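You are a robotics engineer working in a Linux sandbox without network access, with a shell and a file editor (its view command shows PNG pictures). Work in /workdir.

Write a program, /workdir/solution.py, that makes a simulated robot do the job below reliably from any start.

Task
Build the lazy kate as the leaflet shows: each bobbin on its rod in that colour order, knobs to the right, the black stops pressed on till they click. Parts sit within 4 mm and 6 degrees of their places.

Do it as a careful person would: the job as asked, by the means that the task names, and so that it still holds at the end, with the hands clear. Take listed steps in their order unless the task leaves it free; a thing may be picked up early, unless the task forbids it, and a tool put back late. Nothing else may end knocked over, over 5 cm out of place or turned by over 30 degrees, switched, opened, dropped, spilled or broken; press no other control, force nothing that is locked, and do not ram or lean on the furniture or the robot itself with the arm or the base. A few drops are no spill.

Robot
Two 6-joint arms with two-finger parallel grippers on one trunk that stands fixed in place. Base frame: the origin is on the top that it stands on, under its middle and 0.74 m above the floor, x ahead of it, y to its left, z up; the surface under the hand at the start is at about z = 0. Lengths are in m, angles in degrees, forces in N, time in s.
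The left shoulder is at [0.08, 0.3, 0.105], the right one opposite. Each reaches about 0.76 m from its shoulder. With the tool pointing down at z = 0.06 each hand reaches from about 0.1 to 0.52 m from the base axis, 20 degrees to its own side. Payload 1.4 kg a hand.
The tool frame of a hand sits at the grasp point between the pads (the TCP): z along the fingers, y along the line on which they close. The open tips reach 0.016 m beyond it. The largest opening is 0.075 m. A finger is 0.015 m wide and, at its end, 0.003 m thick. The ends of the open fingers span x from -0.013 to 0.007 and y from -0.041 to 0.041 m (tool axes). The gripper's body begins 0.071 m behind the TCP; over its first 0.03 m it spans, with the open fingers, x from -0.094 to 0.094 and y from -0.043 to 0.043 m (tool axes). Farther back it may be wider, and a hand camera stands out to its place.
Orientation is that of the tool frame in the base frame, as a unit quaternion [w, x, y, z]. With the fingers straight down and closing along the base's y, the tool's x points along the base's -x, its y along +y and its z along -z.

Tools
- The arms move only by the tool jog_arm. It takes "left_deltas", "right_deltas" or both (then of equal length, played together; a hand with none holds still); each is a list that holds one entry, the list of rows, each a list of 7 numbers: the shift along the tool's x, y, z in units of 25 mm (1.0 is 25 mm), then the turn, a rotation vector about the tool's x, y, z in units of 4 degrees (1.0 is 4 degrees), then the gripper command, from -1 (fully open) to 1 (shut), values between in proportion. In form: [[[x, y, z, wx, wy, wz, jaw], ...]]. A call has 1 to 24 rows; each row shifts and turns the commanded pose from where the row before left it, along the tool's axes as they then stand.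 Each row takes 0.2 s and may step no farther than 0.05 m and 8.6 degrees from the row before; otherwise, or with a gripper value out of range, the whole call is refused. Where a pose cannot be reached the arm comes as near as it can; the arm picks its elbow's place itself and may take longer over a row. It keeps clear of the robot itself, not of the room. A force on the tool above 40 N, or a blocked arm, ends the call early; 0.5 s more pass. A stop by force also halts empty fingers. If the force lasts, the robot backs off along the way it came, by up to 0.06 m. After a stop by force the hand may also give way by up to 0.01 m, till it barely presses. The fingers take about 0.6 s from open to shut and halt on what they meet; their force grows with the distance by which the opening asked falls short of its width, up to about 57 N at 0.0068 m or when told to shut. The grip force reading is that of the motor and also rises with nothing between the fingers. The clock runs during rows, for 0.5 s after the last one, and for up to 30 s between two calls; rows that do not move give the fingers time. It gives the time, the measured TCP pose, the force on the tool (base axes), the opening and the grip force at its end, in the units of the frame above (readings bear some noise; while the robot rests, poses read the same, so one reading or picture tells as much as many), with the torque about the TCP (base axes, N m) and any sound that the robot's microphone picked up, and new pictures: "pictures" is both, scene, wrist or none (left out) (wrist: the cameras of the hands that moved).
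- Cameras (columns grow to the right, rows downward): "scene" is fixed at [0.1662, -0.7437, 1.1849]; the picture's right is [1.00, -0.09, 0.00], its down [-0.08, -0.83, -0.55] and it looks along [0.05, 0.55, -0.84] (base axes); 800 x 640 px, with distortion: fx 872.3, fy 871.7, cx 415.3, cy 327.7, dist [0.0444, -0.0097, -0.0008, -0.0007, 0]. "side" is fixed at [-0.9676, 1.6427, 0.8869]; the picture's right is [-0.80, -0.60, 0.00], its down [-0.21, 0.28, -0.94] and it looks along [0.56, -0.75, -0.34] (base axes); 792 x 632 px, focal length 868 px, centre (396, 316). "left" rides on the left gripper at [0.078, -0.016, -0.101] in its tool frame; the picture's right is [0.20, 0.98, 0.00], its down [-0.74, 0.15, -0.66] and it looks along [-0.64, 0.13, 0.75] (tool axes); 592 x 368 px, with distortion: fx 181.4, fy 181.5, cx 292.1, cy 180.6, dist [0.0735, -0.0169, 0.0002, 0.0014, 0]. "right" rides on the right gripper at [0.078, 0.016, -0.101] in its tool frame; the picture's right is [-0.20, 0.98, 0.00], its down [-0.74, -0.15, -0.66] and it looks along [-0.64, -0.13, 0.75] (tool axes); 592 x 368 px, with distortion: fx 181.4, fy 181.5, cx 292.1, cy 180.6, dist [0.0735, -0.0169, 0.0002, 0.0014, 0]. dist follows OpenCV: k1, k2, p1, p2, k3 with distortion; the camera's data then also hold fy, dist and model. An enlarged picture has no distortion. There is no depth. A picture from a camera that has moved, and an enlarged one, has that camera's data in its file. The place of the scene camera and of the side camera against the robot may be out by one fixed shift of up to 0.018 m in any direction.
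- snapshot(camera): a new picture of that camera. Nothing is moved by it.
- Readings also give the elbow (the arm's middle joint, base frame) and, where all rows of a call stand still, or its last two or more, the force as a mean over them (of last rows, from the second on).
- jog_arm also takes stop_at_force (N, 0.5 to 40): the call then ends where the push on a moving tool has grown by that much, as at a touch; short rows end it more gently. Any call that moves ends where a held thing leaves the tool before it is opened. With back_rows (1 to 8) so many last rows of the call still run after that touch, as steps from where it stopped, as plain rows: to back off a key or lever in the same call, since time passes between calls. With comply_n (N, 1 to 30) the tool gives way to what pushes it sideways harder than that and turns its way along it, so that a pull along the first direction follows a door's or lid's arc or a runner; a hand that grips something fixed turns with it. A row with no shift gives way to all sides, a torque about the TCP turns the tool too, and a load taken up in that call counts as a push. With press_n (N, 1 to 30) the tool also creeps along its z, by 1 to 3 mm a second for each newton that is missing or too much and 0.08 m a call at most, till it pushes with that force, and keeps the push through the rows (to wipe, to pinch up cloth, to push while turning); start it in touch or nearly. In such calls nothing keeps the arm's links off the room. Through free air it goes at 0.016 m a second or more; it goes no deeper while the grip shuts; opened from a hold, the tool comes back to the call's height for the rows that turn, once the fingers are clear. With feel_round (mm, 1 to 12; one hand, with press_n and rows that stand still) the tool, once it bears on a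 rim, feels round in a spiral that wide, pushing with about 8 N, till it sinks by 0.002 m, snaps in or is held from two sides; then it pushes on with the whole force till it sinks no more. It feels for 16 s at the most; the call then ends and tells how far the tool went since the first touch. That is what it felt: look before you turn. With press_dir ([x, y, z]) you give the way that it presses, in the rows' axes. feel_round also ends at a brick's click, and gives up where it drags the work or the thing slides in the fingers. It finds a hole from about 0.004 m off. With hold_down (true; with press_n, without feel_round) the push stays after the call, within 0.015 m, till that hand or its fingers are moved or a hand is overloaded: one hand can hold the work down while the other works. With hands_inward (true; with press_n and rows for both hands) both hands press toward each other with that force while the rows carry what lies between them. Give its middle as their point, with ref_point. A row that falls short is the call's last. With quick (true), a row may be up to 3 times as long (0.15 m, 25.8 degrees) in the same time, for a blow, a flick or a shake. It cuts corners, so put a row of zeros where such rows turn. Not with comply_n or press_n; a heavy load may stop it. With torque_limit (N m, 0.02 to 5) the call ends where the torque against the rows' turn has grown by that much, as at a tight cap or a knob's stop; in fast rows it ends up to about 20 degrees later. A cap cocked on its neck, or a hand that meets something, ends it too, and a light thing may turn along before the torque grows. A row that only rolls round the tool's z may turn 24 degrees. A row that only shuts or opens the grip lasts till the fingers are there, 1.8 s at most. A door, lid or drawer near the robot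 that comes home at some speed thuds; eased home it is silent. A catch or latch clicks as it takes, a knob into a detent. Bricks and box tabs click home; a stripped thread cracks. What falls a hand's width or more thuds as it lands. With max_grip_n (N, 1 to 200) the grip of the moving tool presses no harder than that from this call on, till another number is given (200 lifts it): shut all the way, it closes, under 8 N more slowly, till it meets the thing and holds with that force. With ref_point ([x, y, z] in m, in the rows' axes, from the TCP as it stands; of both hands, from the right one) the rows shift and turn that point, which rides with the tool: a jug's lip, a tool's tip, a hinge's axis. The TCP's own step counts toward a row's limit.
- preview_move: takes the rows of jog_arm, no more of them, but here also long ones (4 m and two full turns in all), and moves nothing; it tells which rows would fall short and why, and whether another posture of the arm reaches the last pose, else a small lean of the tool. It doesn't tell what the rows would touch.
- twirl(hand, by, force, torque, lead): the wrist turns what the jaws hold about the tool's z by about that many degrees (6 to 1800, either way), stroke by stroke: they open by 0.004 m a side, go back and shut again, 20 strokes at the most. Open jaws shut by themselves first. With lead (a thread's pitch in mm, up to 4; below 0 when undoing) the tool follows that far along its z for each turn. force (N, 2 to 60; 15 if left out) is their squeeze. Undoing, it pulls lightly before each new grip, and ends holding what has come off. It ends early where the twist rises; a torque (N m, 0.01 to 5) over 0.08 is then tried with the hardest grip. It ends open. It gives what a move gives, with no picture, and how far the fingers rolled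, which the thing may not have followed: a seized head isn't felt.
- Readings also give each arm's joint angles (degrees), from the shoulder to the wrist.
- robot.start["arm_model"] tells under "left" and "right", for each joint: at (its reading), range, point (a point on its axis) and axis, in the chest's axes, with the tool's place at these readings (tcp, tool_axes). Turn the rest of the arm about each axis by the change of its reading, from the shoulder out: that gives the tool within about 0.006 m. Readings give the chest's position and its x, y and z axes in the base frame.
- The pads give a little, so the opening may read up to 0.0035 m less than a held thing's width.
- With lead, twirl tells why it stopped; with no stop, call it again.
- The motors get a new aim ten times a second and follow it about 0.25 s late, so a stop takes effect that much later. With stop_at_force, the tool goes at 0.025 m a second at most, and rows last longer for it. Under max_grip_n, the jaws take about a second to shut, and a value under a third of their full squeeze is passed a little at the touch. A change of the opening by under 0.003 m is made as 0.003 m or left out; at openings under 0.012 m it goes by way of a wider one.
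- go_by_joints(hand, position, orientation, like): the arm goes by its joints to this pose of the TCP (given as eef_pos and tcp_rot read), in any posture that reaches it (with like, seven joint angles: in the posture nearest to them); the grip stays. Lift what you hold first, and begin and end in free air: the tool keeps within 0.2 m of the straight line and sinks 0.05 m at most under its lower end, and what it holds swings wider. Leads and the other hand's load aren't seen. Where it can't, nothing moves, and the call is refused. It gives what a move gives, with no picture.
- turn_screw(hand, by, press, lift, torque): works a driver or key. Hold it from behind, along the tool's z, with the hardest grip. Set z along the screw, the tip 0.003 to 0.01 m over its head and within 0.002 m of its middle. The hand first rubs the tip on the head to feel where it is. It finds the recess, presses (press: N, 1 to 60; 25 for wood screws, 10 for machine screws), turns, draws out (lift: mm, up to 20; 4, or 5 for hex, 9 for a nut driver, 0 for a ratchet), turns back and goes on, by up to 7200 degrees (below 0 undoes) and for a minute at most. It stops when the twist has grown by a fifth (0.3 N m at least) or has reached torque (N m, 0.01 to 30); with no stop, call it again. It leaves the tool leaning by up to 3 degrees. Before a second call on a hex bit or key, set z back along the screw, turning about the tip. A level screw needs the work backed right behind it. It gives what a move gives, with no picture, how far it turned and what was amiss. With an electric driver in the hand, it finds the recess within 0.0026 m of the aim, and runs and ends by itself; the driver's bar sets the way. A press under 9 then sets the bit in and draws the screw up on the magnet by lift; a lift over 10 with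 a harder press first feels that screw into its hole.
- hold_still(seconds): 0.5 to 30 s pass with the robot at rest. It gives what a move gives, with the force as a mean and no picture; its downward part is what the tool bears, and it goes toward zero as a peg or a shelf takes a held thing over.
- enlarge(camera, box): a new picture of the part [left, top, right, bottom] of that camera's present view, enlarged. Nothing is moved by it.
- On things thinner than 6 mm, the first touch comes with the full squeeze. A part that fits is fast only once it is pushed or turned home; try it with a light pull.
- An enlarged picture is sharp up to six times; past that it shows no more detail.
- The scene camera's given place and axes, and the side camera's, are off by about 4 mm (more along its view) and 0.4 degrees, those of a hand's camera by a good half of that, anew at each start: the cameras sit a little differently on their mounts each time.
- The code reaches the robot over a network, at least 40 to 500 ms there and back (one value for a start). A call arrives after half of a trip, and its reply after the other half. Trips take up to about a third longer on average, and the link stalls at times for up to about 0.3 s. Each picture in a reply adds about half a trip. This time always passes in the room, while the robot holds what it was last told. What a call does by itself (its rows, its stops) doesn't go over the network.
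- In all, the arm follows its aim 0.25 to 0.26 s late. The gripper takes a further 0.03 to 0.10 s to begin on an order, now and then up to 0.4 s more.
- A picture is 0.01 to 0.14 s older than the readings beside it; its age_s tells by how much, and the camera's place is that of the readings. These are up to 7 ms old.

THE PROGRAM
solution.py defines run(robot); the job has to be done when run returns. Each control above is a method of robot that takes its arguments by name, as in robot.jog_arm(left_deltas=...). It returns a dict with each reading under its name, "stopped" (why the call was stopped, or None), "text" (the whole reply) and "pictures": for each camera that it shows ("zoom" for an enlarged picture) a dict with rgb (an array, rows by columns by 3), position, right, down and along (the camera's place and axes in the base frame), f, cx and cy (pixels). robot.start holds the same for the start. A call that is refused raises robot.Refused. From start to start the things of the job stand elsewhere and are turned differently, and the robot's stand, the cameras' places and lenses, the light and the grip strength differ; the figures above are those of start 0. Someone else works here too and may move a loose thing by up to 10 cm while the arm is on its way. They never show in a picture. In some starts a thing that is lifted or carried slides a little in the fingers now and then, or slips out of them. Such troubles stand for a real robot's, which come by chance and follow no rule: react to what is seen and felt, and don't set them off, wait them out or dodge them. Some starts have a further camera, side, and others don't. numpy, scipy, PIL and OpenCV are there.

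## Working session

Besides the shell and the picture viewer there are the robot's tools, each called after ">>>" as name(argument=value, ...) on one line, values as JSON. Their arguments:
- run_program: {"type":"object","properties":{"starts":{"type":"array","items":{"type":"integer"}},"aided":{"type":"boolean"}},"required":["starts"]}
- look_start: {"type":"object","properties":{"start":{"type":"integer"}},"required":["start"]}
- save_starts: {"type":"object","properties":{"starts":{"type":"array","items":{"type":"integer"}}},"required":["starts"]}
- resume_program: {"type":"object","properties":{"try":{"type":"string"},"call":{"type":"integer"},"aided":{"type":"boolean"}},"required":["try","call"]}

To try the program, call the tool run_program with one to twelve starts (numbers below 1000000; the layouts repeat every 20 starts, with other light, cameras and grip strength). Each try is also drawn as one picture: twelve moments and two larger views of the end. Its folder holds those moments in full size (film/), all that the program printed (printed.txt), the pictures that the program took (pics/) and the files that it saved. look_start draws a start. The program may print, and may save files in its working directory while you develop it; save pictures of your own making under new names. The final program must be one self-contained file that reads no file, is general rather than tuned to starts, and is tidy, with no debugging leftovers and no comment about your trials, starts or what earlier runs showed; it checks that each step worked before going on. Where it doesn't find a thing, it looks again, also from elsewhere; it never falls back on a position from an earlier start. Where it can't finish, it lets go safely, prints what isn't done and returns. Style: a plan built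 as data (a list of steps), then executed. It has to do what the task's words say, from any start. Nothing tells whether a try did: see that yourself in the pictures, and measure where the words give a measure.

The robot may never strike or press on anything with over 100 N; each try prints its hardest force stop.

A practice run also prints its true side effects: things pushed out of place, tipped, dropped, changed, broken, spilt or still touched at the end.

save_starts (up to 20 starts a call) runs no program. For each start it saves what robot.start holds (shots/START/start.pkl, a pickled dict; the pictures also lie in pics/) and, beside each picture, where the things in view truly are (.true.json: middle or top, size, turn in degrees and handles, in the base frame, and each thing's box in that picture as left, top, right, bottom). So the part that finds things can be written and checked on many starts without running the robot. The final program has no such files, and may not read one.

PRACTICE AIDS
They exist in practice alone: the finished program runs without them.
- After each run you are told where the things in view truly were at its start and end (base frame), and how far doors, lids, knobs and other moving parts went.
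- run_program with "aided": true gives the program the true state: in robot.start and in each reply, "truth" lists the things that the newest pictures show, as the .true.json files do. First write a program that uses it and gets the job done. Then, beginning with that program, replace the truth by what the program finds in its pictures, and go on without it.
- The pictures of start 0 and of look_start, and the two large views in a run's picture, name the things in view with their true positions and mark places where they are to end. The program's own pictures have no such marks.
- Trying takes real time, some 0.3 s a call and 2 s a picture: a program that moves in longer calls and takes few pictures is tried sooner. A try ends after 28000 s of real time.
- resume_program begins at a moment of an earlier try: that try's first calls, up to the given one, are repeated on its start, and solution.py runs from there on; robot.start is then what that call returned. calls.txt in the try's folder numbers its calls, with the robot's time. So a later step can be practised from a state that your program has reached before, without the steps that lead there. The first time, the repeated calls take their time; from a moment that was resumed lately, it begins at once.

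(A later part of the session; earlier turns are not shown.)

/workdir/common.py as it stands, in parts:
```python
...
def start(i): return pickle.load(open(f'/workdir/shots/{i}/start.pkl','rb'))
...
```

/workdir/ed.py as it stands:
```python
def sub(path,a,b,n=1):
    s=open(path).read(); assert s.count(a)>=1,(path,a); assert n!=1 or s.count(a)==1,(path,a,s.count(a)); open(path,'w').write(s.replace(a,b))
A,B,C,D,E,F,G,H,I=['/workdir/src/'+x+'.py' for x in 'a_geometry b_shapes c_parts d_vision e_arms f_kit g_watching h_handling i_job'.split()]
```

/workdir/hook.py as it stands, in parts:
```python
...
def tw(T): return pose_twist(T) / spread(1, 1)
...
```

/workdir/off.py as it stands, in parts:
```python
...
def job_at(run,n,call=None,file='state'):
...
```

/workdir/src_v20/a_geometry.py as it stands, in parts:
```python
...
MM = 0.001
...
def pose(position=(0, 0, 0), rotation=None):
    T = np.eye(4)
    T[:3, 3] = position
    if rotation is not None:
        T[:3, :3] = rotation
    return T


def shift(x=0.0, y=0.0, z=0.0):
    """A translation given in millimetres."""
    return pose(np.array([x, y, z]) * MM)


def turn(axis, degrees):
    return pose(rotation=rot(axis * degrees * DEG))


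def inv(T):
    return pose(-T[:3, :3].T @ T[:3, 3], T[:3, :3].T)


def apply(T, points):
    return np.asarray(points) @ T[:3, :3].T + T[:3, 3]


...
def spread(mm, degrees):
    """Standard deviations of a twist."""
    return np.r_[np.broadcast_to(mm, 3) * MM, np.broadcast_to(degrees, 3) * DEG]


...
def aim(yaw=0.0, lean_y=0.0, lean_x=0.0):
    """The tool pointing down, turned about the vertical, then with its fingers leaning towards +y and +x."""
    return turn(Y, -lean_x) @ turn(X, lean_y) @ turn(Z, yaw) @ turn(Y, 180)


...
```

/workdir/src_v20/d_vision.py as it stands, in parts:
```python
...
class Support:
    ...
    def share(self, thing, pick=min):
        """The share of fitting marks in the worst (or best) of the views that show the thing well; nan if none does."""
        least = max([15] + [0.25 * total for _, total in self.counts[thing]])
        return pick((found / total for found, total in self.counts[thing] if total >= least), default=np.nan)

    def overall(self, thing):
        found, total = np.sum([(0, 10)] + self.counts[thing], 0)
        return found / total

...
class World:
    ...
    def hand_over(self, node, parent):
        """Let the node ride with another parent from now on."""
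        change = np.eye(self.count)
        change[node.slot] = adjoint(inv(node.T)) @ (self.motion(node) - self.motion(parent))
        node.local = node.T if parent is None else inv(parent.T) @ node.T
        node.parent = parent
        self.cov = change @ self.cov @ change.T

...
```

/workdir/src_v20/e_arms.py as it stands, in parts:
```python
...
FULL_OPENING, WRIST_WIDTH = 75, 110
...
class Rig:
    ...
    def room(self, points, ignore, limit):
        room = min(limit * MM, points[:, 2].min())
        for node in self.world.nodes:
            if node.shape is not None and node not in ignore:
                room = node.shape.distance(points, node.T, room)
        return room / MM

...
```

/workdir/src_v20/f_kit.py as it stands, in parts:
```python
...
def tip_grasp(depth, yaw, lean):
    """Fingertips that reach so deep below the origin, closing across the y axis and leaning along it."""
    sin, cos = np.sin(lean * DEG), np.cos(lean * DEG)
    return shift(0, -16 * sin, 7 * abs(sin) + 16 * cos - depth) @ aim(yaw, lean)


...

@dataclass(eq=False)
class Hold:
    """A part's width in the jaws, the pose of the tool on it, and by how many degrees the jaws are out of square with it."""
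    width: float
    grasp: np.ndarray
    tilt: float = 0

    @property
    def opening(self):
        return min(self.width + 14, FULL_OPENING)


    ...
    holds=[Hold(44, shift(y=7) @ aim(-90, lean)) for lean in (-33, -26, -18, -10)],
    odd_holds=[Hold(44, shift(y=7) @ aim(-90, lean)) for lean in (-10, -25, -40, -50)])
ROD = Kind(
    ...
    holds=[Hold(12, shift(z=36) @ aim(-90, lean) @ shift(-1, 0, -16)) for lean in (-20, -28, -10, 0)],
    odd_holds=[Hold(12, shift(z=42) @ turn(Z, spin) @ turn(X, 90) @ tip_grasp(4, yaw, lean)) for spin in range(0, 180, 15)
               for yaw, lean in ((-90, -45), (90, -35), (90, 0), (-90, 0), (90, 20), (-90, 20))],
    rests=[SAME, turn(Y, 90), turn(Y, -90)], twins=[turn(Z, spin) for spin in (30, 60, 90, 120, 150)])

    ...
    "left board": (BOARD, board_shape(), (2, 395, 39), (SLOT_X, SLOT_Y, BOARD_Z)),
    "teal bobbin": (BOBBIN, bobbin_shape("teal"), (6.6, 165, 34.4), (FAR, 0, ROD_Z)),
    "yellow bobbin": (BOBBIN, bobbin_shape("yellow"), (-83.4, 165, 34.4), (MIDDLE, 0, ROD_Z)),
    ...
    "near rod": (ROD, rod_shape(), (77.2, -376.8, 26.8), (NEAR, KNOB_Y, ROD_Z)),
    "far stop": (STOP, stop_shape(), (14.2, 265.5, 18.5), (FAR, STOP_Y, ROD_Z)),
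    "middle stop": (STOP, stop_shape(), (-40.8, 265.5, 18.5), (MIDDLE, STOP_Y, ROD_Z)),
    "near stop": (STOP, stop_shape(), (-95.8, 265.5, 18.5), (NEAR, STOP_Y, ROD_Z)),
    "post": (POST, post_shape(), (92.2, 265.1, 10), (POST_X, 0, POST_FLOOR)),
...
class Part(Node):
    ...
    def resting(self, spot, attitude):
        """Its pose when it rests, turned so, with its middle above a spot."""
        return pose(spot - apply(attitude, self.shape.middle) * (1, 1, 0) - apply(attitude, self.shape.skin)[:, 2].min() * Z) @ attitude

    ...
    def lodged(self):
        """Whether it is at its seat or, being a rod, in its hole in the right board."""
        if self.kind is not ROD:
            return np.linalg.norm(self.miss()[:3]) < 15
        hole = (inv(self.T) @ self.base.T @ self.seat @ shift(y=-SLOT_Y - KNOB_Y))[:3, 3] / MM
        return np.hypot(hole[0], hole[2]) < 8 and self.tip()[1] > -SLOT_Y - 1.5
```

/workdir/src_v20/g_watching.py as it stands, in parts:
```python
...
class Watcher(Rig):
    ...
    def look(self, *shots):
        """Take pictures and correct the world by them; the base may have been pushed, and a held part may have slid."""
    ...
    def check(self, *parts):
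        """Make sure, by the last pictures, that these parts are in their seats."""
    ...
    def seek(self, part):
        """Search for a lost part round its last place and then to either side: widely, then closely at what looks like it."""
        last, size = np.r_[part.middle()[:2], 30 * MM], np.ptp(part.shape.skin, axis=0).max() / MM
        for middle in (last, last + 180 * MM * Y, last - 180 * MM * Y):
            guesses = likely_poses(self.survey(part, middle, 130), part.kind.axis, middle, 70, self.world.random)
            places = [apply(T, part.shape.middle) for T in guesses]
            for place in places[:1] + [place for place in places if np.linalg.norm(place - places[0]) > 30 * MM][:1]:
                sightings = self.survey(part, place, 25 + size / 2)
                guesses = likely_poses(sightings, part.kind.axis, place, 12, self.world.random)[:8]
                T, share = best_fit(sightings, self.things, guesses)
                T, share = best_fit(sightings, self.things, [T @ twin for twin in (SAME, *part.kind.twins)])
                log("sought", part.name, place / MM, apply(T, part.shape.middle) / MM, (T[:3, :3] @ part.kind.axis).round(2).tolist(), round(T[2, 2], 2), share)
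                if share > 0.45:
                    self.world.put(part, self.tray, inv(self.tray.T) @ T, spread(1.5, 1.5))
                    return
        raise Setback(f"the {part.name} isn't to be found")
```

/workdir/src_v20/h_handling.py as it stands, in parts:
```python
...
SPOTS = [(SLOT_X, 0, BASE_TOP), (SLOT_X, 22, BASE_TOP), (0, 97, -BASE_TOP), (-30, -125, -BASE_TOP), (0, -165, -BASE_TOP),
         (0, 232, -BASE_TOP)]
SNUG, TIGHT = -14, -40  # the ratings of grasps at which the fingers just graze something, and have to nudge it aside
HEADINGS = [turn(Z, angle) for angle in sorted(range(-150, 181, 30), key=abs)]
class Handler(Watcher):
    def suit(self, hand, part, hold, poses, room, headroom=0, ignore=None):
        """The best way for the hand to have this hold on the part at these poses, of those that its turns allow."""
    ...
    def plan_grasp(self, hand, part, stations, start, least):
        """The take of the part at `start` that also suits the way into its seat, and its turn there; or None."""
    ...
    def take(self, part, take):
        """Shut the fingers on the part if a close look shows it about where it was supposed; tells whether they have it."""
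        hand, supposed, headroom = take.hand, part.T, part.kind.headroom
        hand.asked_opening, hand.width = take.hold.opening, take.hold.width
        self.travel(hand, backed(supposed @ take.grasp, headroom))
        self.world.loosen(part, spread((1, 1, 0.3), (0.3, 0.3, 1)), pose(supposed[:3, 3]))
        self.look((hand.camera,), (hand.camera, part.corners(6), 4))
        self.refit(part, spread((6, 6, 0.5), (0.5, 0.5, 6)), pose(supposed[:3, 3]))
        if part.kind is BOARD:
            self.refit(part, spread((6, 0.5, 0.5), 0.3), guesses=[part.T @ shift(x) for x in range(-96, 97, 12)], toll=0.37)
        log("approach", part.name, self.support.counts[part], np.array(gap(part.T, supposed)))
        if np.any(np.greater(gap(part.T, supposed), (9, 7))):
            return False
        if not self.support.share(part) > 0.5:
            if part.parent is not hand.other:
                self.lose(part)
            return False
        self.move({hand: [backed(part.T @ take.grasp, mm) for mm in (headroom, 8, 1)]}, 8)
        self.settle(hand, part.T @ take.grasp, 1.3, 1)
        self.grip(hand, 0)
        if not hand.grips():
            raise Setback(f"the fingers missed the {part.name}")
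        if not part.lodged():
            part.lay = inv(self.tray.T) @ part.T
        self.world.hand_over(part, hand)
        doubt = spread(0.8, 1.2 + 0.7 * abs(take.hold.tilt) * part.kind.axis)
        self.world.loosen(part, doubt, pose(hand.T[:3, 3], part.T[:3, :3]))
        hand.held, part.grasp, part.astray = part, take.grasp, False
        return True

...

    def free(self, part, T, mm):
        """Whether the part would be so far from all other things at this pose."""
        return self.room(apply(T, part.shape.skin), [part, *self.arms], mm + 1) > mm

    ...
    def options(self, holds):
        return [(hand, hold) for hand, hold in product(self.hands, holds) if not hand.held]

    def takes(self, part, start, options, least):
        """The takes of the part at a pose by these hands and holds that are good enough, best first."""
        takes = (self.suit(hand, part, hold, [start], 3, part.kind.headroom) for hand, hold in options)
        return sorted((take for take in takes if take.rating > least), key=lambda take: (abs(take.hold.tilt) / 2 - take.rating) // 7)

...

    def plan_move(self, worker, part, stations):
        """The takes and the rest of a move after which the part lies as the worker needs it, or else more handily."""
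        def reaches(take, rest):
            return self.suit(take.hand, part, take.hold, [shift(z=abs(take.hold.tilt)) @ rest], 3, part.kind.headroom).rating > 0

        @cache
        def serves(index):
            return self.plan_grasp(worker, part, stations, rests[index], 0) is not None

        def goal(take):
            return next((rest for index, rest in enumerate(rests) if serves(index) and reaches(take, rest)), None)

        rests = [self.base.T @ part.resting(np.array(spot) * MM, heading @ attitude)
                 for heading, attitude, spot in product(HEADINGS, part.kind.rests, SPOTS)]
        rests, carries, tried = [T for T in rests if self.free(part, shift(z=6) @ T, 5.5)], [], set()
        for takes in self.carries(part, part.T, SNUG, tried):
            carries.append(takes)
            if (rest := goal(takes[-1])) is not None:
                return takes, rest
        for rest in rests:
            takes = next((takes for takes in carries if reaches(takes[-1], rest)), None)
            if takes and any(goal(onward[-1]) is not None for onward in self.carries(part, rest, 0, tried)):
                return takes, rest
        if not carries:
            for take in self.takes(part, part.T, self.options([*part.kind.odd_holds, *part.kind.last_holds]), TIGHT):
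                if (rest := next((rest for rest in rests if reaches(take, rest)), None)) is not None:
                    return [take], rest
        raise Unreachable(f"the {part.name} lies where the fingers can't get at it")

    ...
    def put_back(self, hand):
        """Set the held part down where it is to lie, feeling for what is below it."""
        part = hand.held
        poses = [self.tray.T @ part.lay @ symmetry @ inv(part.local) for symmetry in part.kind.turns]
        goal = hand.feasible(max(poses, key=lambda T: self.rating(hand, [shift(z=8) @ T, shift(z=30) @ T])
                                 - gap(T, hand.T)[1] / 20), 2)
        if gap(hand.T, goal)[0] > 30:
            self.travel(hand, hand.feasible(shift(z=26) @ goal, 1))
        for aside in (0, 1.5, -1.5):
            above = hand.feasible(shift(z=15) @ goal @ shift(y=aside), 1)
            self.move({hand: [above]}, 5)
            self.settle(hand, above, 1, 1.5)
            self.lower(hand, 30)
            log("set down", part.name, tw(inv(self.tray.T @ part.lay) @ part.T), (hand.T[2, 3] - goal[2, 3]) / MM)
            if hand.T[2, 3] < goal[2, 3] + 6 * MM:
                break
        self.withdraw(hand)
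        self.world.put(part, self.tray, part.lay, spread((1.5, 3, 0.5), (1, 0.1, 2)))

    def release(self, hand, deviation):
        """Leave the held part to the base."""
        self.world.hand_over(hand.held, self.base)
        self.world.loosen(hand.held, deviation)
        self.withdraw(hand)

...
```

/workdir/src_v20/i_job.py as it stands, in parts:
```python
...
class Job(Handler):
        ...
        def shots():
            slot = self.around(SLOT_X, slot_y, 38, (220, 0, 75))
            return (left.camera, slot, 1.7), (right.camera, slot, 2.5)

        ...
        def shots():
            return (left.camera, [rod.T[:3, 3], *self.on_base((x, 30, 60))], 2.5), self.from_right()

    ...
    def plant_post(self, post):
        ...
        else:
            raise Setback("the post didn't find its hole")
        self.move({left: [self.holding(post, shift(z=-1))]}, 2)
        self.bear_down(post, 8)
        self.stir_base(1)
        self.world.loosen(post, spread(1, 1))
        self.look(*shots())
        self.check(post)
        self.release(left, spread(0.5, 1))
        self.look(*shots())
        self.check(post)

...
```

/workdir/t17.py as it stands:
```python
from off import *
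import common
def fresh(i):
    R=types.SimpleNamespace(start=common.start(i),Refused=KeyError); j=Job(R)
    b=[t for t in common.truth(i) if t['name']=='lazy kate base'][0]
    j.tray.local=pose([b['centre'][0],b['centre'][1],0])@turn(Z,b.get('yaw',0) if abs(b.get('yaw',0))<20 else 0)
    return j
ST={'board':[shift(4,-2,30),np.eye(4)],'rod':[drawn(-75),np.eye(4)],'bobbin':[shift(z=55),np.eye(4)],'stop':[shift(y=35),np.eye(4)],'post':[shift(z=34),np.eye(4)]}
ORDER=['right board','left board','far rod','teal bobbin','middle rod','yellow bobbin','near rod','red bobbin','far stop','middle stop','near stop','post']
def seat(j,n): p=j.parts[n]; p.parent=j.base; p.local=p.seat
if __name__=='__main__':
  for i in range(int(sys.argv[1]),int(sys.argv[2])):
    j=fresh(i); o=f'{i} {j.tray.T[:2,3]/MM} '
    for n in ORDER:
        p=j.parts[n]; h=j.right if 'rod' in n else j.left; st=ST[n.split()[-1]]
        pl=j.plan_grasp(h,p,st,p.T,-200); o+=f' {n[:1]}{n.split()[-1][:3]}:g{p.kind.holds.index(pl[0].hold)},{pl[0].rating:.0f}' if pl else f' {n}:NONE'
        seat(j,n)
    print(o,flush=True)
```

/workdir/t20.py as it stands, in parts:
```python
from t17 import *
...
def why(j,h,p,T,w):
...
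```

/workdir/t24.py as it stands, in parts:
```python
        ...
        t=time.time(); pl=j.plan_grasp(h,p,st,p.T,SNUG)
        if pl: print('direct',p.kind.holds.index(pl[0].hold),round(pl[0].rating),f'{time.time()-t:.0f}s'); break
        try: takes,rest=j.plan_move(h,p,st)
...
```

```bash
cd /workdir; cat > e1.py <<'E'
from ed import *
sub(F,'''    """A part's width in the jaws, the pose of the tool on it, and by how many degrees the jaws are out of square with it."""
    width: float
    grasp: np.ndarray
    tilt: float = 0

    @property
    def opening(self):
        return min(self.width + 14, FULL_OPENING)
''','''    """A way to hold a part."""
    width: float  # of the part in the jaws
    grasp: np.ndarray  # the pose of the tool on it
    tilt: float = 0  # by how many degrees the jaws are out of square with it
    gape: float = 14  # how much wider they are as they come

    @property
    def opening(self):
        return min(self.width + self.gape, FULL_OPENING)
''')
sub(F,'''@dataclass(eq=False)
class Kind:''','''def post_holds(heights, leans, gape):
    """Holds on the post as it lies, however it has rolled."""
    return [Hold(12, shift(z=height) @ turn(Z, spin) @ turn(X, 90) @ tip_grasp(4, yaw, lean), gape=gape)
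            for height, spin, (yaw, lean) in product(heights, range(0, 180, 15), leans)]


@dataclass(eq=False)
class Kind:''')
sub(F,'''    odd_holds=[Hold(44, shift(y=7) @ aim(-90, lean)) for lean in (-10, -25, -40, -50)])''',
'''    odd_holds=[Hold(44, shift(y=7) @ aim(-90, lean)) for lean in (-10, -25, -40, -50)],
    last_holds=[Hold(44, shift(y=y) @ tip_grasp(7, -90, lean), gape=5) for y, lean in product((0, -15, 15), (0, 15, -15, -35))])''')
sub(F,'''    odd_holds=[Hold(12, shift(z=42) @ turn(Z, spin) @ turn(X, 90) @ tip_grasp(4, yaw, lean)) for spin in range(0, 180, 15)
               for yaw, lean in ((-90, -45), (90, -35), (90, 0), (-90, 0), (90, 20), (-90, 20))],
''','''    odd_holds=post_holds([42], ((-90, -45), (90, -35), (90, 0), (-90, 0), (90, 20), (-90, 20)), 14),
    last_holds=post_holds((15, 35, 58), ((90, 0), (-90, 0), (90, 25), (-90, 25), (90, -25), (-90, -25)), 7),
''')
sub(H,'if not self.support.share(part) > 0.5:','if self.support.overall(part) < 0.4:')
sub(G,'if share > 0.45:','if share > 0.55:')
sub(H,'spread((1.5, 3, 0.5), (1, 0.1, 2))','spread((1.5, 3, 0.5), (1, 0.1, 4))')
sub(I,'self.release(left, spread(0.5, 1))\n        self.look(*shots())\n        self.check(post)','self.release(left, spread(0.5, (1, 1, 3)))\n        self.look(*shots())\n        self.check(post)')
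E
python3 e1.py; cat > t28.py <<'E'
from t20 import *
for run,n,name in (('025_start145',146,'teal bobbin'),('025_start151',619,'post'),('025_start141',663,None)):
    j=job_at(run,n); h=j.left
    if name is None: name=[k for k in ('far stop','middle stop','near stop') if not j.parts[k].lodged()][0]
    p=j.parts[name]; st=ST[name.split()[-1]]; print(run,name,tw(inv(j.base.T)@p.T),[x.held and x.held.name for x in j.hands])
    if j.left.held: j.left.held=None; j.world.hand_over(p,j.tray)
    for k in range(4):
        t=time.time(); pl=j.plan_grasp(h,p,st,p.T,SNUG)
        if pl: print('direct',p.kind.holds.index(pl[0].hold),round(pl[0].rating),f'{time.time()-t:.0f}s'); break
        try: takes,rest=j.plan_move(h,p,st)
        except Unreachable as e: print('   NONE',f'{time.time()-t:.0f}s'); break
        print([(x.hand.name,x.hold.gape,tw(x.hold.grasp),round(x.rating),why(j,x.hand,p,x.start@x.grasp,x.hold.opening)) for x in takes],tw(inv(j.base.T)@rest),f'{time.time()-t:.0f}s',flush=True); p.local=inv(j.tray.T)@rest
E
export OMP_NUM_THREADS=1 OPENBLAS_NUM_THREADS=1; python3 t28.py; grep -n "MISCHIEF\|sought\|WAY\|SETBACK\|approach.*stop\|set down" runs/025_start141/log.txt | tail -32 | cut -c1-200
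```

```text
025_start145 teal bobbin [ 48.9 134.   15.9   0.2 -70.2   0.5] [None, 'far rod']
[('left', 5, array([   0. ,   -4.1,   10.3, -119.3, -119.3,  -15.7]), 0, ('sl15', [('red bo', 2)]))] [   0. -165.   17.    0.   -0.  -30.] 12s
[('left', 5, array([   0. ,   -4.1,   10.3, -119.3, -119.3,  -15.7]), 10, ('sl22', []))] [   0. -165.   17.    0.   -0.  -30.] 12s
[('left', 5, array([   0. ,   -4.1,   10.3, -119.3, -119.3,  -15.7]), 10, ('sl22', []))] [   0. -165.   17.    0.   -0.  -30.] 13s
[('left', 5, array([   0. ,   -4.1,   10.3, -119.3, -119.3,  -15.7]), 10, ('sl22', []))] [   0. -165.   17.    0.   -0.  -30.] 13s
025_start151 post [-101.8   23.9   16.3   83.1   51.3  -62.5] [None, None]
   NONE 16s
025_start141 far stop [ 12.6 -36.6  87.3  35.9  36.6 -92.1] ['far stop', 'far rod']
[('left', 14, array([   0. ,    0. ,   10. , -127.3,  127.3,    0. ]), 11, ('sl23', []))] [  0. 232.   1.   0.   0.   0.] 7s
direct 0 12 0s
72:MISCHIEF drop left board 55 [318.7 137.9 142.7] 0.59
74:SETBACK stand the left board in its slot dropped
96:sought left board [360.1 204.7  35. ] [360.7 204.3  35.8] [0.99, -0.11, -0.0] 0.85 0.6273653566229985
263:MISCHIEF drop middle rod 206 [ 282.8 -257.4   58.5] 0.91
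265:SETBACK start the middle rod dropped
287:sought middle rod [ 290.5 -237.2   27.4] [ 291.3 -236.2   26.8] [-0.0, 0.98, -0.2] 0.39 0.8325892857142857
331:MISCHIEF drop yellow bobbin 275 [178.4 124.5 126.1] 0.21
333:SETBACK thread the yellow bobbin dropped
354:sought yellow bobbin [176.5 125.8  34.6] [177.1 125.7  35. ] [0.02, -1.0, 0.0] 0.7 0.7406103286384976
616:SETBACK push the near rod home the near rod didn't enter the left board
688:SETBACK push the near rod home the near rod didn't enter the left board
739:approach far stop [(7, 32), (12, 130)] [0.6 0.1]
758:sought far stop [273.2 237.4  16.7] [275.4 242.1  15.5] [-0.0, 0.0, -1.0] -0.0 0.7556270096463023
759:WAY [('left', 14, 22, 0, -7)] [ -30. -125.    1.    0.   -0.  -90.]
764:approach far stop [(14, 15), (32, 63)] [3.  0.4]
780:SETBACK press the far stop on the left hand didn't get to its goal
787:SETBACK press the far stop on the left hand didn't get to its goal
794:SETBACK press the far stop on the left hand didn't get to its goal
801:SETBACK press the far stop on the left hand didn't get to its goal
808:SETBACK press the far stop on the left hand didn't get to its goal
```

```bash
cd /workdir; cat > e2.py <<'E'
from ed import *
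sub(H,'''    def plan_move(self, worker, part, stations):''','''    def rests(self, part):
        """The poses in which a part may be set down: in a cradle of its kind, or on a free spot away from a busy hand."""
        cradles = [self.tray.T @ other.cradle for other in self.parts.values() if part.round and other.kind is part.kind]
        spots = [spot for spot in SPOTS if all(hand.side * spot[1] < -50 for hand in self.hands if hand.held)]
        poses = [self.base.T @ part.resting(np.array(spot) * MM, heading @ attitude)
                 for heading, attitude, spot in product(HEADINGS, part.kind.rests, spots)]
        return ([T for T in cradles if self.free(part, T, 8, self.tray)]
                + [T for T in poses if self.free(part, shift(z=6) @ T, 5.5)])

    def plan_move(self, worker, part, stations):''')
sub(H,'''        rests = [self.base.T @ part.resting(np.array(spot) * MM, heading @ attitude)
                 for heading, attitude, spot in product(HEADINGS, part.kind.rests, SPOTS)]
        rests, carries, tried = [T for T in rests if self.free(part, shift(z=6) @ T, 5.5)], [], set()
''','''        rests, carries, tried = self.rests(part), [], set()
''')
sub(H,'''    def free(self, part, T, mm):
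        """Whether the part would be so far from all other things at this pose."""
        return self.room(apply(T, part.shape.skin), [part, *self.arms], mm + 1) > mm''','''    def free(self, part, T, mm, *ignore):
        """Whether the part would be so far from all other things at this pose."""
        return self.room(apply(T, part.shape.skin), [part, *self.arms, *ignore], mm + 1) > mm''')
E
python3 e2.py; cat > t29.py <<'E'
from t20 import *
j=job_at('025_start151',619); p=j.parts['post']; print(p.T[:3,3]/MM,p.T[:3,:3].round(2))
out=[]
for hold in p.kind.last_holds:
    for hand in j.hands:
        for s in p.kind.turns:
            T=p.T@s@hold.grasp
            if T[2,2]<-0.8: out.append((hand.name,p.kind.last_holds.index(hold),(inv(j.base.T)@T)[:3,3]/MM,(inv(j.base.T)@T)[:3,2].round(2),T[:3,0].round(1),why(j,hand,p,T,hold.opening)))
for o in out:
    if abs(o[3][0])<0.45: print(*o)
E
export OMP_NUM_THREADS=1 OPENBLAS_NUM_THREADS=1; python3 t29.py | head -120 | cut -c1-170
```

```text
[210.5  30.5  34.9] [[ 0.3  0.9 -0.1]
 [-0.  -0.1 -1. ]
 [-1.   0.3 -0. ]]
left 24 [-101.7    8.4   27.8] [-0.2  0.1 -1. ] [0.1 1.  0. ] ('sl17', [('base', 0), ('right ', -2), ('red bo', -3)])
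right 24 [-101.7    8.4   27.8] [-0.2  0.1 -1. ] [0.1 1.  0. ] ('sl-36', [('base', 0), ('right ', -2), ('red bo', -3)])
left 25 [-101.7    8.4   27.8] [-0.2  0.1 -1. ] [-0.1 -1.  -0. ] ('sl-16', [('base', 0), ('left b', -5), ('red bo', -4)])
right 25 [-101.7    8.4   27.8] [-0.2  0.1 -1. ] [-0.1 -1.  -0. ] ('sl19', [('base', 0), ('left b', -5), ('red bo', -4)])
left 26 [-100.3   15.    29.3] [-0.3 -0.4 -0.9] [ 0.   0.9 -0.4] ('sl40', [('base', 0), ('red bo', -5)])
right 26 [-100.3   15.    29.3] [-0.3 -0.4 -0.9] [ 0.   0.9 -0.4] ('sl-38', [('base', 0), ('red bo', -5)])
left 27 [-100.3   15.    29.3] [-0.3 -0.4 -0.9] [-0.  -0.9  0.4] ('sl-9', [('base', 0), ('left b', -6), ('red bo', -6), ('near r', 1), ('near s', -7)])
right 27 [-100.3   15.    29.3] [-0.3 -0.4 -0.9] [-0.  -0.9  0.4] ('sl-17', [('base', 0), ('left b', -6), ('red bo', -6), ('near r', 1), ('near s', -7)])
left 28 [-102.4    1.7   29.1] [-0.1  0.5 -0.9] [0.2 0.9 0.4] ('sl-8', [('base', 0), ('right ', -6), ('red bo', -3), ('near r', -1)])
right 28 [-102.4    1.7   29.1] [-0.1  0.5 -0.9] [0.2 0.9 0.4] ('sl-37', [('base', 0), ('right ', -6), ('red bo', -3), ('near r', -1)])
left 29 [-102.4    1.7   29.1] [-0.1  0.5 -0.9] [-0.2 -0.9 -0.4] ('sl-24', [('base', 0), ('red bo', 0)])
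right 29 [-102.4    1.7   29.1] [-0.1  0.5 -0.9] [-0.2 -0.9 -0.4] ('sl50', [('base', 0), ('red bo', 0)])
left 30 [-104.7    8.9   28. ] [ 0.1  0.  -1. ] [0.1 1.  0. ] ('sl28', [('base', 2)])
right 30 [-104.7    8.9   28. ] [ 0.1  0.  -1. ] [0.1 1.  0. ] ('sl-45', [('base', 2)])
left 31 [-104.7    8.9   28. ] [ 0.1  0.  -1. ] [-0.1 -1.  -0. ] ('sl-23', [('base', 2), ('left b', -2), ('red bo', -1)])
right 31 [-104.7    8.9   28. ] [ 0.1  0.  -1. ] [-0.1 -1.  -0. ] ('sl25', [('base', 2), ('left b', -2), ('red bo', -1)])
left 32 [-103.7   15.6   29.6] [-0.  -0.4 -0.9] [ 0.1  0.9 -0.4] ('sl52', [('base', 2)])
right 32 [-103.7   15.6   29.6] [-0.  -0.4 -0.9] [ 0.1  0.9 -0.4] ('sl-51', [('base', 2)])
left 33 [-103.7   15.6   29.6] [-0.  -0.4 -0.9] [-0.1 -0.9  0.4] ('sl-13', [('left b', -5), ('red bo', -2), ('near s', 2)])
right 33 [-103.7   15.6   29.6] [-0.  -0.4 -0.9] [-0.1 -0.9  0.4] ('sl-10', [('left b', -5), ('red bo', -2), ('near s', 2)])
left 34 [-105.9    2.2   29.4] [ 0.1  0.4 -0.9] [0.1 0.9 0.4] ('sl1', [('base', 2), ('right ', -4)])
right 34 [-105.9    2.2   29.4] [ 0.1  0.4 -0.9] [0.1 0.9 0.4] ('sl-40', [('base', 2), ('right ', -4)])
left 35 [-105.9    2.2   29.4] [ 0.1  0.4 -0.9] [-0.1 -0.9 -0.4] ('sl-34', [('base', 2)])
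right 35 [-105.9    2.2   29.4] [ 0.1  0.4 -0.9] [-0.1 -0.9 -0.4] ('sl55', [('base', 2)])
left 36 [-107.8    9.4   27.5] [ 0.3 -0.  -0.9] [0.1 1.  0. ] ('sl38', [('base', -1)])
right 36 [-107.8    9.4   27.5] [ 0.3 -0.  -0.9] [0.1 1.  0. ] ('sl-53', [('base', -1)])
left 37 [-107.8    9.4   27.5] [ 0.3 -0.  -0.9] [-0.1 -1.  -0. ] ('sl-29', [('base', -1), ('left b', 0)])
right 37 [-107.8    9.4   27.5] [ 0.3 -0.  -0.9] [-0.1 -1.  -0. ] ('sl30', [('base', -1), ('left b', 0)])
left 38 [-107.2   16.1   29. ] [ 0.2 -0.4 -0.9] [ 0.3  0.9 -0.4] ('sl43', [('base', -1)])
right 38 [-107.2   16.1   29. ] [ 0.2 -0.4 -0.9] [ 0.3  0.9 -0.4] ('sl-63', [('base', -1)])
left 39 [-107.2   16.1   29. ] [ 0.2 -0.4 -0.9] [-0.3 -0.9  0.4] ('sl-15', [('base', -1), ('left b', -5)])
right 39 [-107.2   16.1   29. ] [ 0.2 -0.4 -0.9] [-0.3 -0.9  0.4] ('sl-7', [('base', -1), ('left b', -5)])
left 40 [-109.3    2.8   28.7] [ 0.3  0.4 -0.9] [0.  0.9 0.4] ('sl8', [('base', -1)])
right 40 [-109.3    2.8   28.7] [ 0.3  0.4 -0.9] [0.  0.9 0.4] ('sl-42', [('base', -1)])
left 41 [-109.3    2.8   28.7] [ 0.3  0.4 -0.9] [-0.  -0.9 -0.4] ('sl-46', [('base', -1)])
right 41 [-109.3    2.8   28.7] [ 0.3  0.4 -0.9] [-0.  -0.9 -0.4] ('sl50', [('base', -1)])
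left 96 [-104.8  -11.3   27.4] [-0.2  0.1 -1. ] [0.1 1.  0. ] ('sl16', [('base', -1), ('right ', -6), ('red bo', -2)])
right 96 [-104.8  -11.3   27.4] [-0.2  0.1 -1. ] [0.1 1.  0. ] ('sl-34', [('base', -1), ('right ', -6), ('red bo', -2)])
left 97 [-104.8  -11.3   27.4] [-0.2  0.1 -1. ] [-0.1 -1.  -0. ] ('sl-18', [('base', -1), ('red bo', -4)])
right 97 [-104.8  -11.3   27.4] [-0.2  0.1 -1. ] [-0.1 -1.  -0. ] ('sl21', [('base', -1), ('red bo', -4)])
left 98 [-103.4   -4.7   28.9] [-0.3 -0.4 -0.9] [ 0.   0.9 -0.4] ('sl41', [('base', -1), ('red bo', -4)])
right 98 [-103.4   -4.7   28.9] [-0.3 -0.4 -0.9] [ 0.   0.9 -0.4] ('sl-37', [('base', -1), ('red bo', -4)])
left 99 [-103.4   -4.7   28.9] [-0.3 -0.4 -0.9] [-0.  -0.9  0.4] ('sl-13', [('base', 0), ('left b', -6), ('red bo', -9), ('near r', -1), ('near s', -9)])
right 99 [-103.4   -4.7   28.9] [-0.3 -0.4 -0.9] [-0.  -0.9  0.4] ('sl-11', [('base', 0), ('left b', -6), ('red bo', -9), ('near r', -1), ('near s', -9)])
left 100 [-105.6  -18.1   28.7] [-0.1  0.5 -0.9] [0.2 0.9 0.4] ('sl-13', [('base', 0), ('right ', -6), ('red bo', -2)])
right 100 [-105.6  -18.1   28.7] [-0.1  0.5 -0.9] [0.2 0.9 0.4] ('sl-35', [('base', 0), ('right ', -6), ('red bo', -2)])
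left 101 [-105.6  -18.1   28.7] [-0.1  0.5 -0.9] [-0.2 -0.9 -0.4] ('sl-25', [('base', -1), ('right ', -3), ('red bo', -2)])
right 101 [-105.6  -18.1   28.7] [-0.1  0.5 -0.9] [-0.2 -0.9 -0.4] ('sl50', [('base', -1), ('right ', -3), ('red bo', -2)])
left 102 [-107.9  -10.8   27.6] [ 0.1  0.  -1. ] [0.1 1.  0. ] ('sl27', [('base', 1), ('right ', 1)])
right 102 [-107.9  -10.8   27.6] [ 0.1  0.  -1. ] [0.1 1.  0. ] ('sl-43', [('base', 1), ('right ', 1)])
left 103 [-107.9  -10.8   27.6] [ 0.1  0.  -1. ] [-0.1 -1.  -0. ] ('sl-25', [('base', 1)])
right 103 [-107.9  -10.8   27.6] [ 0.1  0.  -1. ] [-0.1 -1.  -0. ] ('sl27', [('base', 1)])
left 104 [-106.9   -4.2   29.2] [-0.  -0.4 -0.9] [ 0.1  0.9 -0.4] ('sl53', [('base', 1)])
right 104 [-106.9   -4.2   29.2] [-0.  -0.4 -0.9] [ 0.1  0.9 -0.4] ('sl-50', [('base', 1)])
left 105 [-106.9   -4.2   29.2] [-0.  -0.4 -0.9] [-0.1 -0.9  0.4] ('sl-17', [('base', 2), ('left b', -6), ('red bo', -2), ('near s', -1)])
right 105 [-106.9   -4.2   29.2] [-0.  -0.4 -0.9] [-0.1 -0.9  0.4] ('sl-5', [('base', 2), ('left b', -6), ('red bo', -2), ('near s', -1)])
left 106 [-109.   -17.5   29. ] [ 0.1  0.4 -0.9] [0.1 0.9 0.4] ('sl-2', [('base', 2), ('right ', 0)])
right 106 [-109.   -17.5   29. ] [ 0.1  0.4 -0.9] [0.1 0.9 0.4] ('sl-38', [('base', 2), ('right ', 0)])
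left 107 [-109.   -17.5   29. ] [ 0.1  0.4 -0.9] [-0.1 -0.9 -0.4] ('sl-36', [('base', 1), ('right ', 1)])
right 107 [-109.   -17.5   29. ] [ 0.1  0.4 -0.9] [-0.1 -0.9 -0.4] ('sl51', [('base', 1), ('right ', 1)])
left 108 [-110.9  -10.3   27.1] [ 0.3 -0.  -0.9] [0.1 1.  0. ] ('sl37', [('base', -2)])
right 108 [-110.9  -10.3   27.1] [ 0.3 -0.  -0.9] [0.1 1.  0. ] ('sl-52', [('base', -2)])
left 109 [-110.9  -10.3   27.1] [ 0.3 -0.  -0.9] [-0.1 -1.  -0. ] ('sl-31', [('base', -2)])
right 109 [-110.9  -10.3   27.1] [ 0.3 -0.  -0.9] [-0.1 -1.  -0. ] ('sl32', [('base', -2)])
left 110 [-110.3   -3.6   28.6] [ 0.2 -0.4 -0.9] [ 0.3  0.9 -0.4] ('sl47', [('base', -2)])
right 110 [-110.3   -3.6   28.6] [ 0.2 -0.4 -0.9] [ 0.3  0.9 -0.4] ('sl-63', [('base', -2)])
left 111 [-110.3   -3.6   28.6] [ 0.2 -0.4 -0.9] [-0.3 -0.9  0.4] ('sl-18', [('base', -1), ('left b', -5), ('red bo', 0)])
right 111 [-110.3   -3.6   28.6] [ 0.2 -0.4 -0.9] [-0.3 -0.9  0.4] ('sl-2', [('base', -1), ('left b', -5), ('red bo', 0)])
left 112 [-112.4  -17.    28.4] [ 0.3  0.4 -0.9] [0.  0.9 0.4] ('sl5', [('base', -1)])
right 112 [-112.4  -17.    28.4] [ 0.3  0.4 -0.9] [0.  0.9 0.4] ('sl-41', [('base', -1)])
left 113 [-112.4  -17.    28.4] [ 0.3  0.4 -0.9] [-0.  -0.9 -0.4] ('sl-47', [('base', -2)])
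right 113 [-112.4  -17.    28.4] [ 0.3  0.4 -0.9] [-0.  -0.9 -0.4] ('sl46', [('base', -2)])
left 168 [-108.4  -34.    26.9] [-0.2  0.1 -1. ] [0.1 1.  0. ] ('sl13', [('base', -1), ('right ', -6), ('red bo', -2)])
right 168 [-108.4  -34.    26.9] [-0.2  0.1 -1. ] [0.1 1.  0. ] ('sl-32', [('base', -1), ('right ', -6), ('red bo', -2)])
left 169 [-108.4  -34.    26.9] [-0.2  0.1 -1. ] [-0.1 -1.  -0. ] ('sl-21', [('base', -1), ('right ', -3), ('red bo', -2)])
right 169 [-108.4  -34.    26.9] [-0.2  0.1 -1. ] [-0.1 -1.  -0. ] ('sl23', [('base', -1), ('right ', -3), ('red bo', -2)])
left 170 [-107.   -27.4   28.5] [-0.3 -0.4 -0.9] [ 0.   0.9 -0.4] ('sl41', [('base', -1), ('right ', -5), ('red bo', -2)])
right 170 [-107.   -27.4   28.5] [-0.3 -0.4 -0.9] [ 0.   0.9 -0.4] ('sl-36', [('base', -1), ('right ', -5), ('red bo', -2)])
left 171 [-107.   -27.4   28.5] [-0.3 -0.4 -0.9] [-0.  -0.9  0.4] ('sl-17', [('base', 0), ('left b', -6), ('red bo', -12), ('near r', 0), ('near s', -8)])
right 171 [-107.   -27.4   28.5] [-0.3 -0.4 -0.9] [-0.  -0.9  0.4] ('sl-5', [('base', 0), ('left b', -6), ('red bo', -12), ('near r', 0), ('near s', -8)])
left 172 [-109.2  -40.8   28.2] [-0.1  0.5 -0.9] [0.2 0.9 0.4] ('sl-22', [('base', -1), ('right ', -6)])
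right 172 [-109.2  -40.8   28.2] [-0.1  0.5 -0.9] [0.2 0.9 0.4] ('sl-31', [('base', -1), ('right ', -6)])
left 173 [-109.2  -40.8   28.2] [-0.1  0.5 -0.9] [-0.2 -0.9 -0.4] ('sl-27', [('base', -1), ('right ', -5), ('red bo', 0)])
right 173 [-109.2  -40.8   28.2] [-0.1  0.5 -0.9] [-0.2 -0.9 -0.4] ('sl50', [('base', -1), ('right ', -5), ('red bo', 0)])
left 174 [-111.5  -33.5   27.2] [ 0.1  0.  -1. ] [0.1 1.  0. ] ('sl25', [('base', 1), ('right ', 1)])
right 174 [-111.5  -33.5   27.2] [ 0.1  0.  -1. ] [0.1 1.  0. ] ('sl-42', [('base', 1), ('right ', 1)])
left 175 [-111.5  -33.5   27.2] [ 0.1  0.  -1. ] [-0.1 -1.  -0. ] ('sl-28', [('base', 1)])
right 175 [-111.5  -33.5   27.2] [ 0.1  0.  -1. ] [-0.1 -1.  -0. ] ('sl29', [('base', 1)])
left 176 [-110.5  -26.9   28.8] [-0.  -0.4 -0.9] [ 0.1  0.9 -0.4] ('sl53', [('base', 1)])
right 176 [-110.5  -26.9   28.8] [-0.  -0.4 -0.9] [ 0.1  0.9 -0.4] ('sl-49', [('base', 1)])
left 177 [-110.5  -26.9   28.8] [-0.  -0.4 -0.9] [-0.1 -0.9  0.4] ('sl-20', [('base', 2), ('left b', -6), ('red bo', -3), ('near s', -4)])
right 177 [-110.5  -26.9   28.8] [-0.  -0.4 -0.9] [-0.1 -0.9  0.4] ('sl0', [('base', 2), ('left b', -6), ('red bo', -3), ('near s', -4)])
left 178 [-112.6  -40.2   28.5] [ 0.1  0.4 -0.9] [0.1 0.9 0.4] ('sl-8', [('base', 2), ('right ', 2)])
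right 178 [-112.6  -40.2   28.5] [ 0.1  0.4 -0.9] [0.1 0.9 0.4] ('sl-36', [('base', 2), ('right ', 2)])
left 179 [-112.6  -40.2   28.5] [ 0.1  0.4 -0.9] [-0.1 -0.9 -0.4] ('sl-38', [('base', 1), ('right ', 2)])
right 179 [-112.6  -40.2   28.5] [ 0.1  0.4 -0.9] [-0.1 -0.9 -0.4] ('sl47', [('base', 1), ('right ', 2)])
left 180 [-114.5  -33.    26.6] [ 0.3 -0.  -0.9] [0.1 1.  0. ] ('sl35', [('base', -2)])
right 180 [-114.5  -33.    26.6] [ 0.3 -0.  -0.9] [0.1 1.  0. ] ('sl-51', [('base', -2)])
left 181 [-114.5  -33.    26.6] [ 0.3 -0.  -0.9] [-0.1 -1.  -0. ] ('sl-34', [('base', -2)])
right 181 [-114.5  -33.    26.6] [ 0.3 -0.  -0.9] [-0.1 -1.  -0. ] ('sl34', [('base', -2)])
left 182 [-113.9  -26.3   28.2] [ 0.2 -0.4 -0.9] [ 0.3  0.9 -0.4] ('sl51', [('base', -2)])
right 182 [-113.9  -26.3   28.2] [ 0.2 -0.4 -0.9] [ 0.3  0.9 -0.4] ('sl-62', [('base', -2)])
left 183 [-113.9  -26.3   28.2] [ 0.2 -0.4 -0.9] [-0.3 -0.9  0.4] ('sl-21', [('base', -1), ('left b', -6), ('red bo', -1)])
right 183 [-113.9  -26.3   28.2] [ 0.2 -0.4 -0.9] [-0.3 -0.9  0.4] ('sl3', [('base', -1), ('left b', -6), ('red bo', -1)])
left 184 [-116.   -39.7   27.9] [ 0.3  0.4 -0.9] [0.  0.9 0.4] ('sl-0', [('base', -2)])
right 184 [-116.   -39.7   27.9] [ 0.3  0.4 -0.9] [0.  0.9 0.4] ('sl-39', [('base', -2)])
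left 185 [-116.   -39.7   27.9] [ 0.3  0.4 -0.9] [-0.  -0.9 -0.4] ('sl-49', [('base', -2)])
right 185 [-116.   -39.7   27.9] [ 0.3  0.4 -0.9] [-0.  -0.9 -0.4] ('sl41', [('base', -2)])
```

```bash
cd /workdir; cat > t29.py <<'E'
from t20 import *
j=job_at('025_start151',619); p=j.parts['post']; st=ST['post']; h=j.left
rests=j.rests(p); print(len(rests))
serve=[T for T in rests if j.plan_grasp(h,p,st,T,0)]; print('serve',[tw(inv(j.base.T)@T) for T in serve])
ok=[(hand.name,p.kind.odd_holds.index(hold)) for hand,hold in j.options(p.kind.odd_holds) if any(j.suit(hand,p,hold,[T],3,62).rating>0 for T in serve)]; print(ok)
tk=j.takes(p,p.T,j.options(p.kind.odd_holds),SNUG); print([(t.hand.name,p.kind.odd_holds.index(t.hold),round(t.rating)) for t in tk])
tk=j.takes(p,p.T,j.options(p.kind.last_holds),TIGHT); print([(t.hand.name,p.kind.last_holds.index(t.hold),round(t.rating)) for t in tk][:10])
print([(n,tw(inv(j.base.T)@q.T)[:3]) for n,q in j.parts.items()])
for t in tk[:4]:
    print([round(j.suit(t.hand,p,t.hold,[T],3,62).rating) if np.isfinite(j.suit(t.hand,p,t.hold,[T],3,62).rating) else None for T in rests][:40])
E
export OMP_NUM_THREADS=1 OPENBLAS_NUM_THREADS=1; python3 t29.py | cut -c1-900
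```

```text
104
serve [array([  0.1,  97. , -10. ,   0. ,   0. ,   0. ]), array([ -29.9, -125. ,  -10. ,    0. ,    0. ,    0. ]), array([   0.1, -165. ,  -10. ,    0. ,    0. ,    0. ]), array([  0.1, 232. , -10. ,   0. ,   0. ,   0. ]), array([  0.1,  96.9, -10. ,   0. ,  -0. , -30. ]), array([  0.1, 231.9, -10. ,   0. ,  -0. , -30. ]), array([  0.1,  97.1, -10. ,   0. ,   0. ,  30. ]), array([ -29.9, -124.9,  -10. ,    0. ,    0. ,   30. ]), array([   0.1, -164.9,  -10. ,    0. ,    0. ,   30. ]), array([  0.1, 232.1, -10. ,   0. ,   0. ,  30. ]), array([  0.1, 231.9, -10. ,   0. ,  -0. , -60. ]), array([  0.1,  97.1, -10. ,   0. ,   0. ,  60. ]), array([ -29.9, -124.9,  -10. ,    0. ,    0. ,   60. ]), array([   0.1, -164.9,  -10. ,    0. ,    0. ,   60. ]), array([  0.1, 232.1, -10. ,   0. ,   0. ,  60. ]), array([ -30. , -125.1,  -10. ,    0. ,   -0. ,  -90. ]), array([ -0. , 231.9, -10. ,   0. , 
[('left', 0), ('left', 1), ('left', 6), ('left', 7), ('left', 12), ('left', 13), ('left', 18), ('left', 19), ('left', 24), ('left', 25), ('left', 30), ('left', 31), ('left', 36), ('left', 37), ('left', 42), ('left', 43), ('left', 48), ('left', 49), ('left', 54), ('left', 55), ('left', 60), ('left', 61), ('left', 66), ('left', 67), ('right', 0), ('right', 1), ('right', 6), ('right', 7), ('right', 12), ('right', 13), ('right', 18), ('right', 19), ('right', 25), ('right', 30), ('right', 31), ('right', 36), ('right', 37), ('right', 42), ('right', 43), ('right', 48), ('right', 49), ('right', 54), ('right', 55), ('right', 60), ('right', 61), ('right', 66), ('right', 67)]
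[('left', 34, -3), ('right', 33, -4)]
[('left', 32, 1), ('left', 30, 0), ('left', 102, -3), ('left', 104, -1), ('left', 174, -6), ('left', 176, -4), ('right', 35, -1), ('right', 103, -3), ('right', 107, -6), ('right', 175, -6)]
[('base', array([0., 0., 0.])), ('right board', array([ 11.8, -50.8,  29. ])), ('left board', array([12.4, 50.9, 28.9])), ('teal bobbin', array([80.2,  1.3, 38.9])), ('yellow bobbin', array([11.8,  2.3, 39.1])), ('red bobbin', array([-56.2,  -0. ,  39.1])), ('far rod', array([ 79.8, -70.4,  40.7])), ('middle rod', array([ 11.7, -70.8,  40.7])), ('near rod', array([-56.2, -70.8,  40.4])), ('far stop', array([80.4, 68.4, 40.1])), ('middle stop', array([12.2, 67.9, 40. ])), ('near stop', array([-55.6,  67.8,  40.3])), ('post', array([-101.8,   23.9,   16.3]))]
[None, None, None, None, -18, -18, -18, -18, -204, -190, -190, -188, None, None, None, None, -66, -18, -190, -190, None, None, None, None, -18, -18, -190, -190, None, None, None, None, -59, -99, -190, -190, None, None, None, None]
[None, None, None, None, -18, -39, -18, -18, -211, -190, -190, -191, None, None, None, None, -45, -194, -201, -190, None, None, None, None, -46, -18, -190, -190, None, None, None, None, -194, -194, -173, -190, None, None, None, None]
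[None, None, None, None, -18, -35, -18, -18, -214, -190, -190, -193, None, None, None, None, -20, -194, -203, -190, None, None, None, None, -57, -18, -190, -190, None, None, None, None, -194, -194, -173, -190, None, None, None, None]
[None, None, None, None, -18, -32, -18, -18, -205, -190, -190, -189, None, None, None, None, -46, -18, -190, -190, None, None, None, None, -18, -18, -190, -190, None, None, None, None, -97, -79, -190, -190, None, None, None, None]
```

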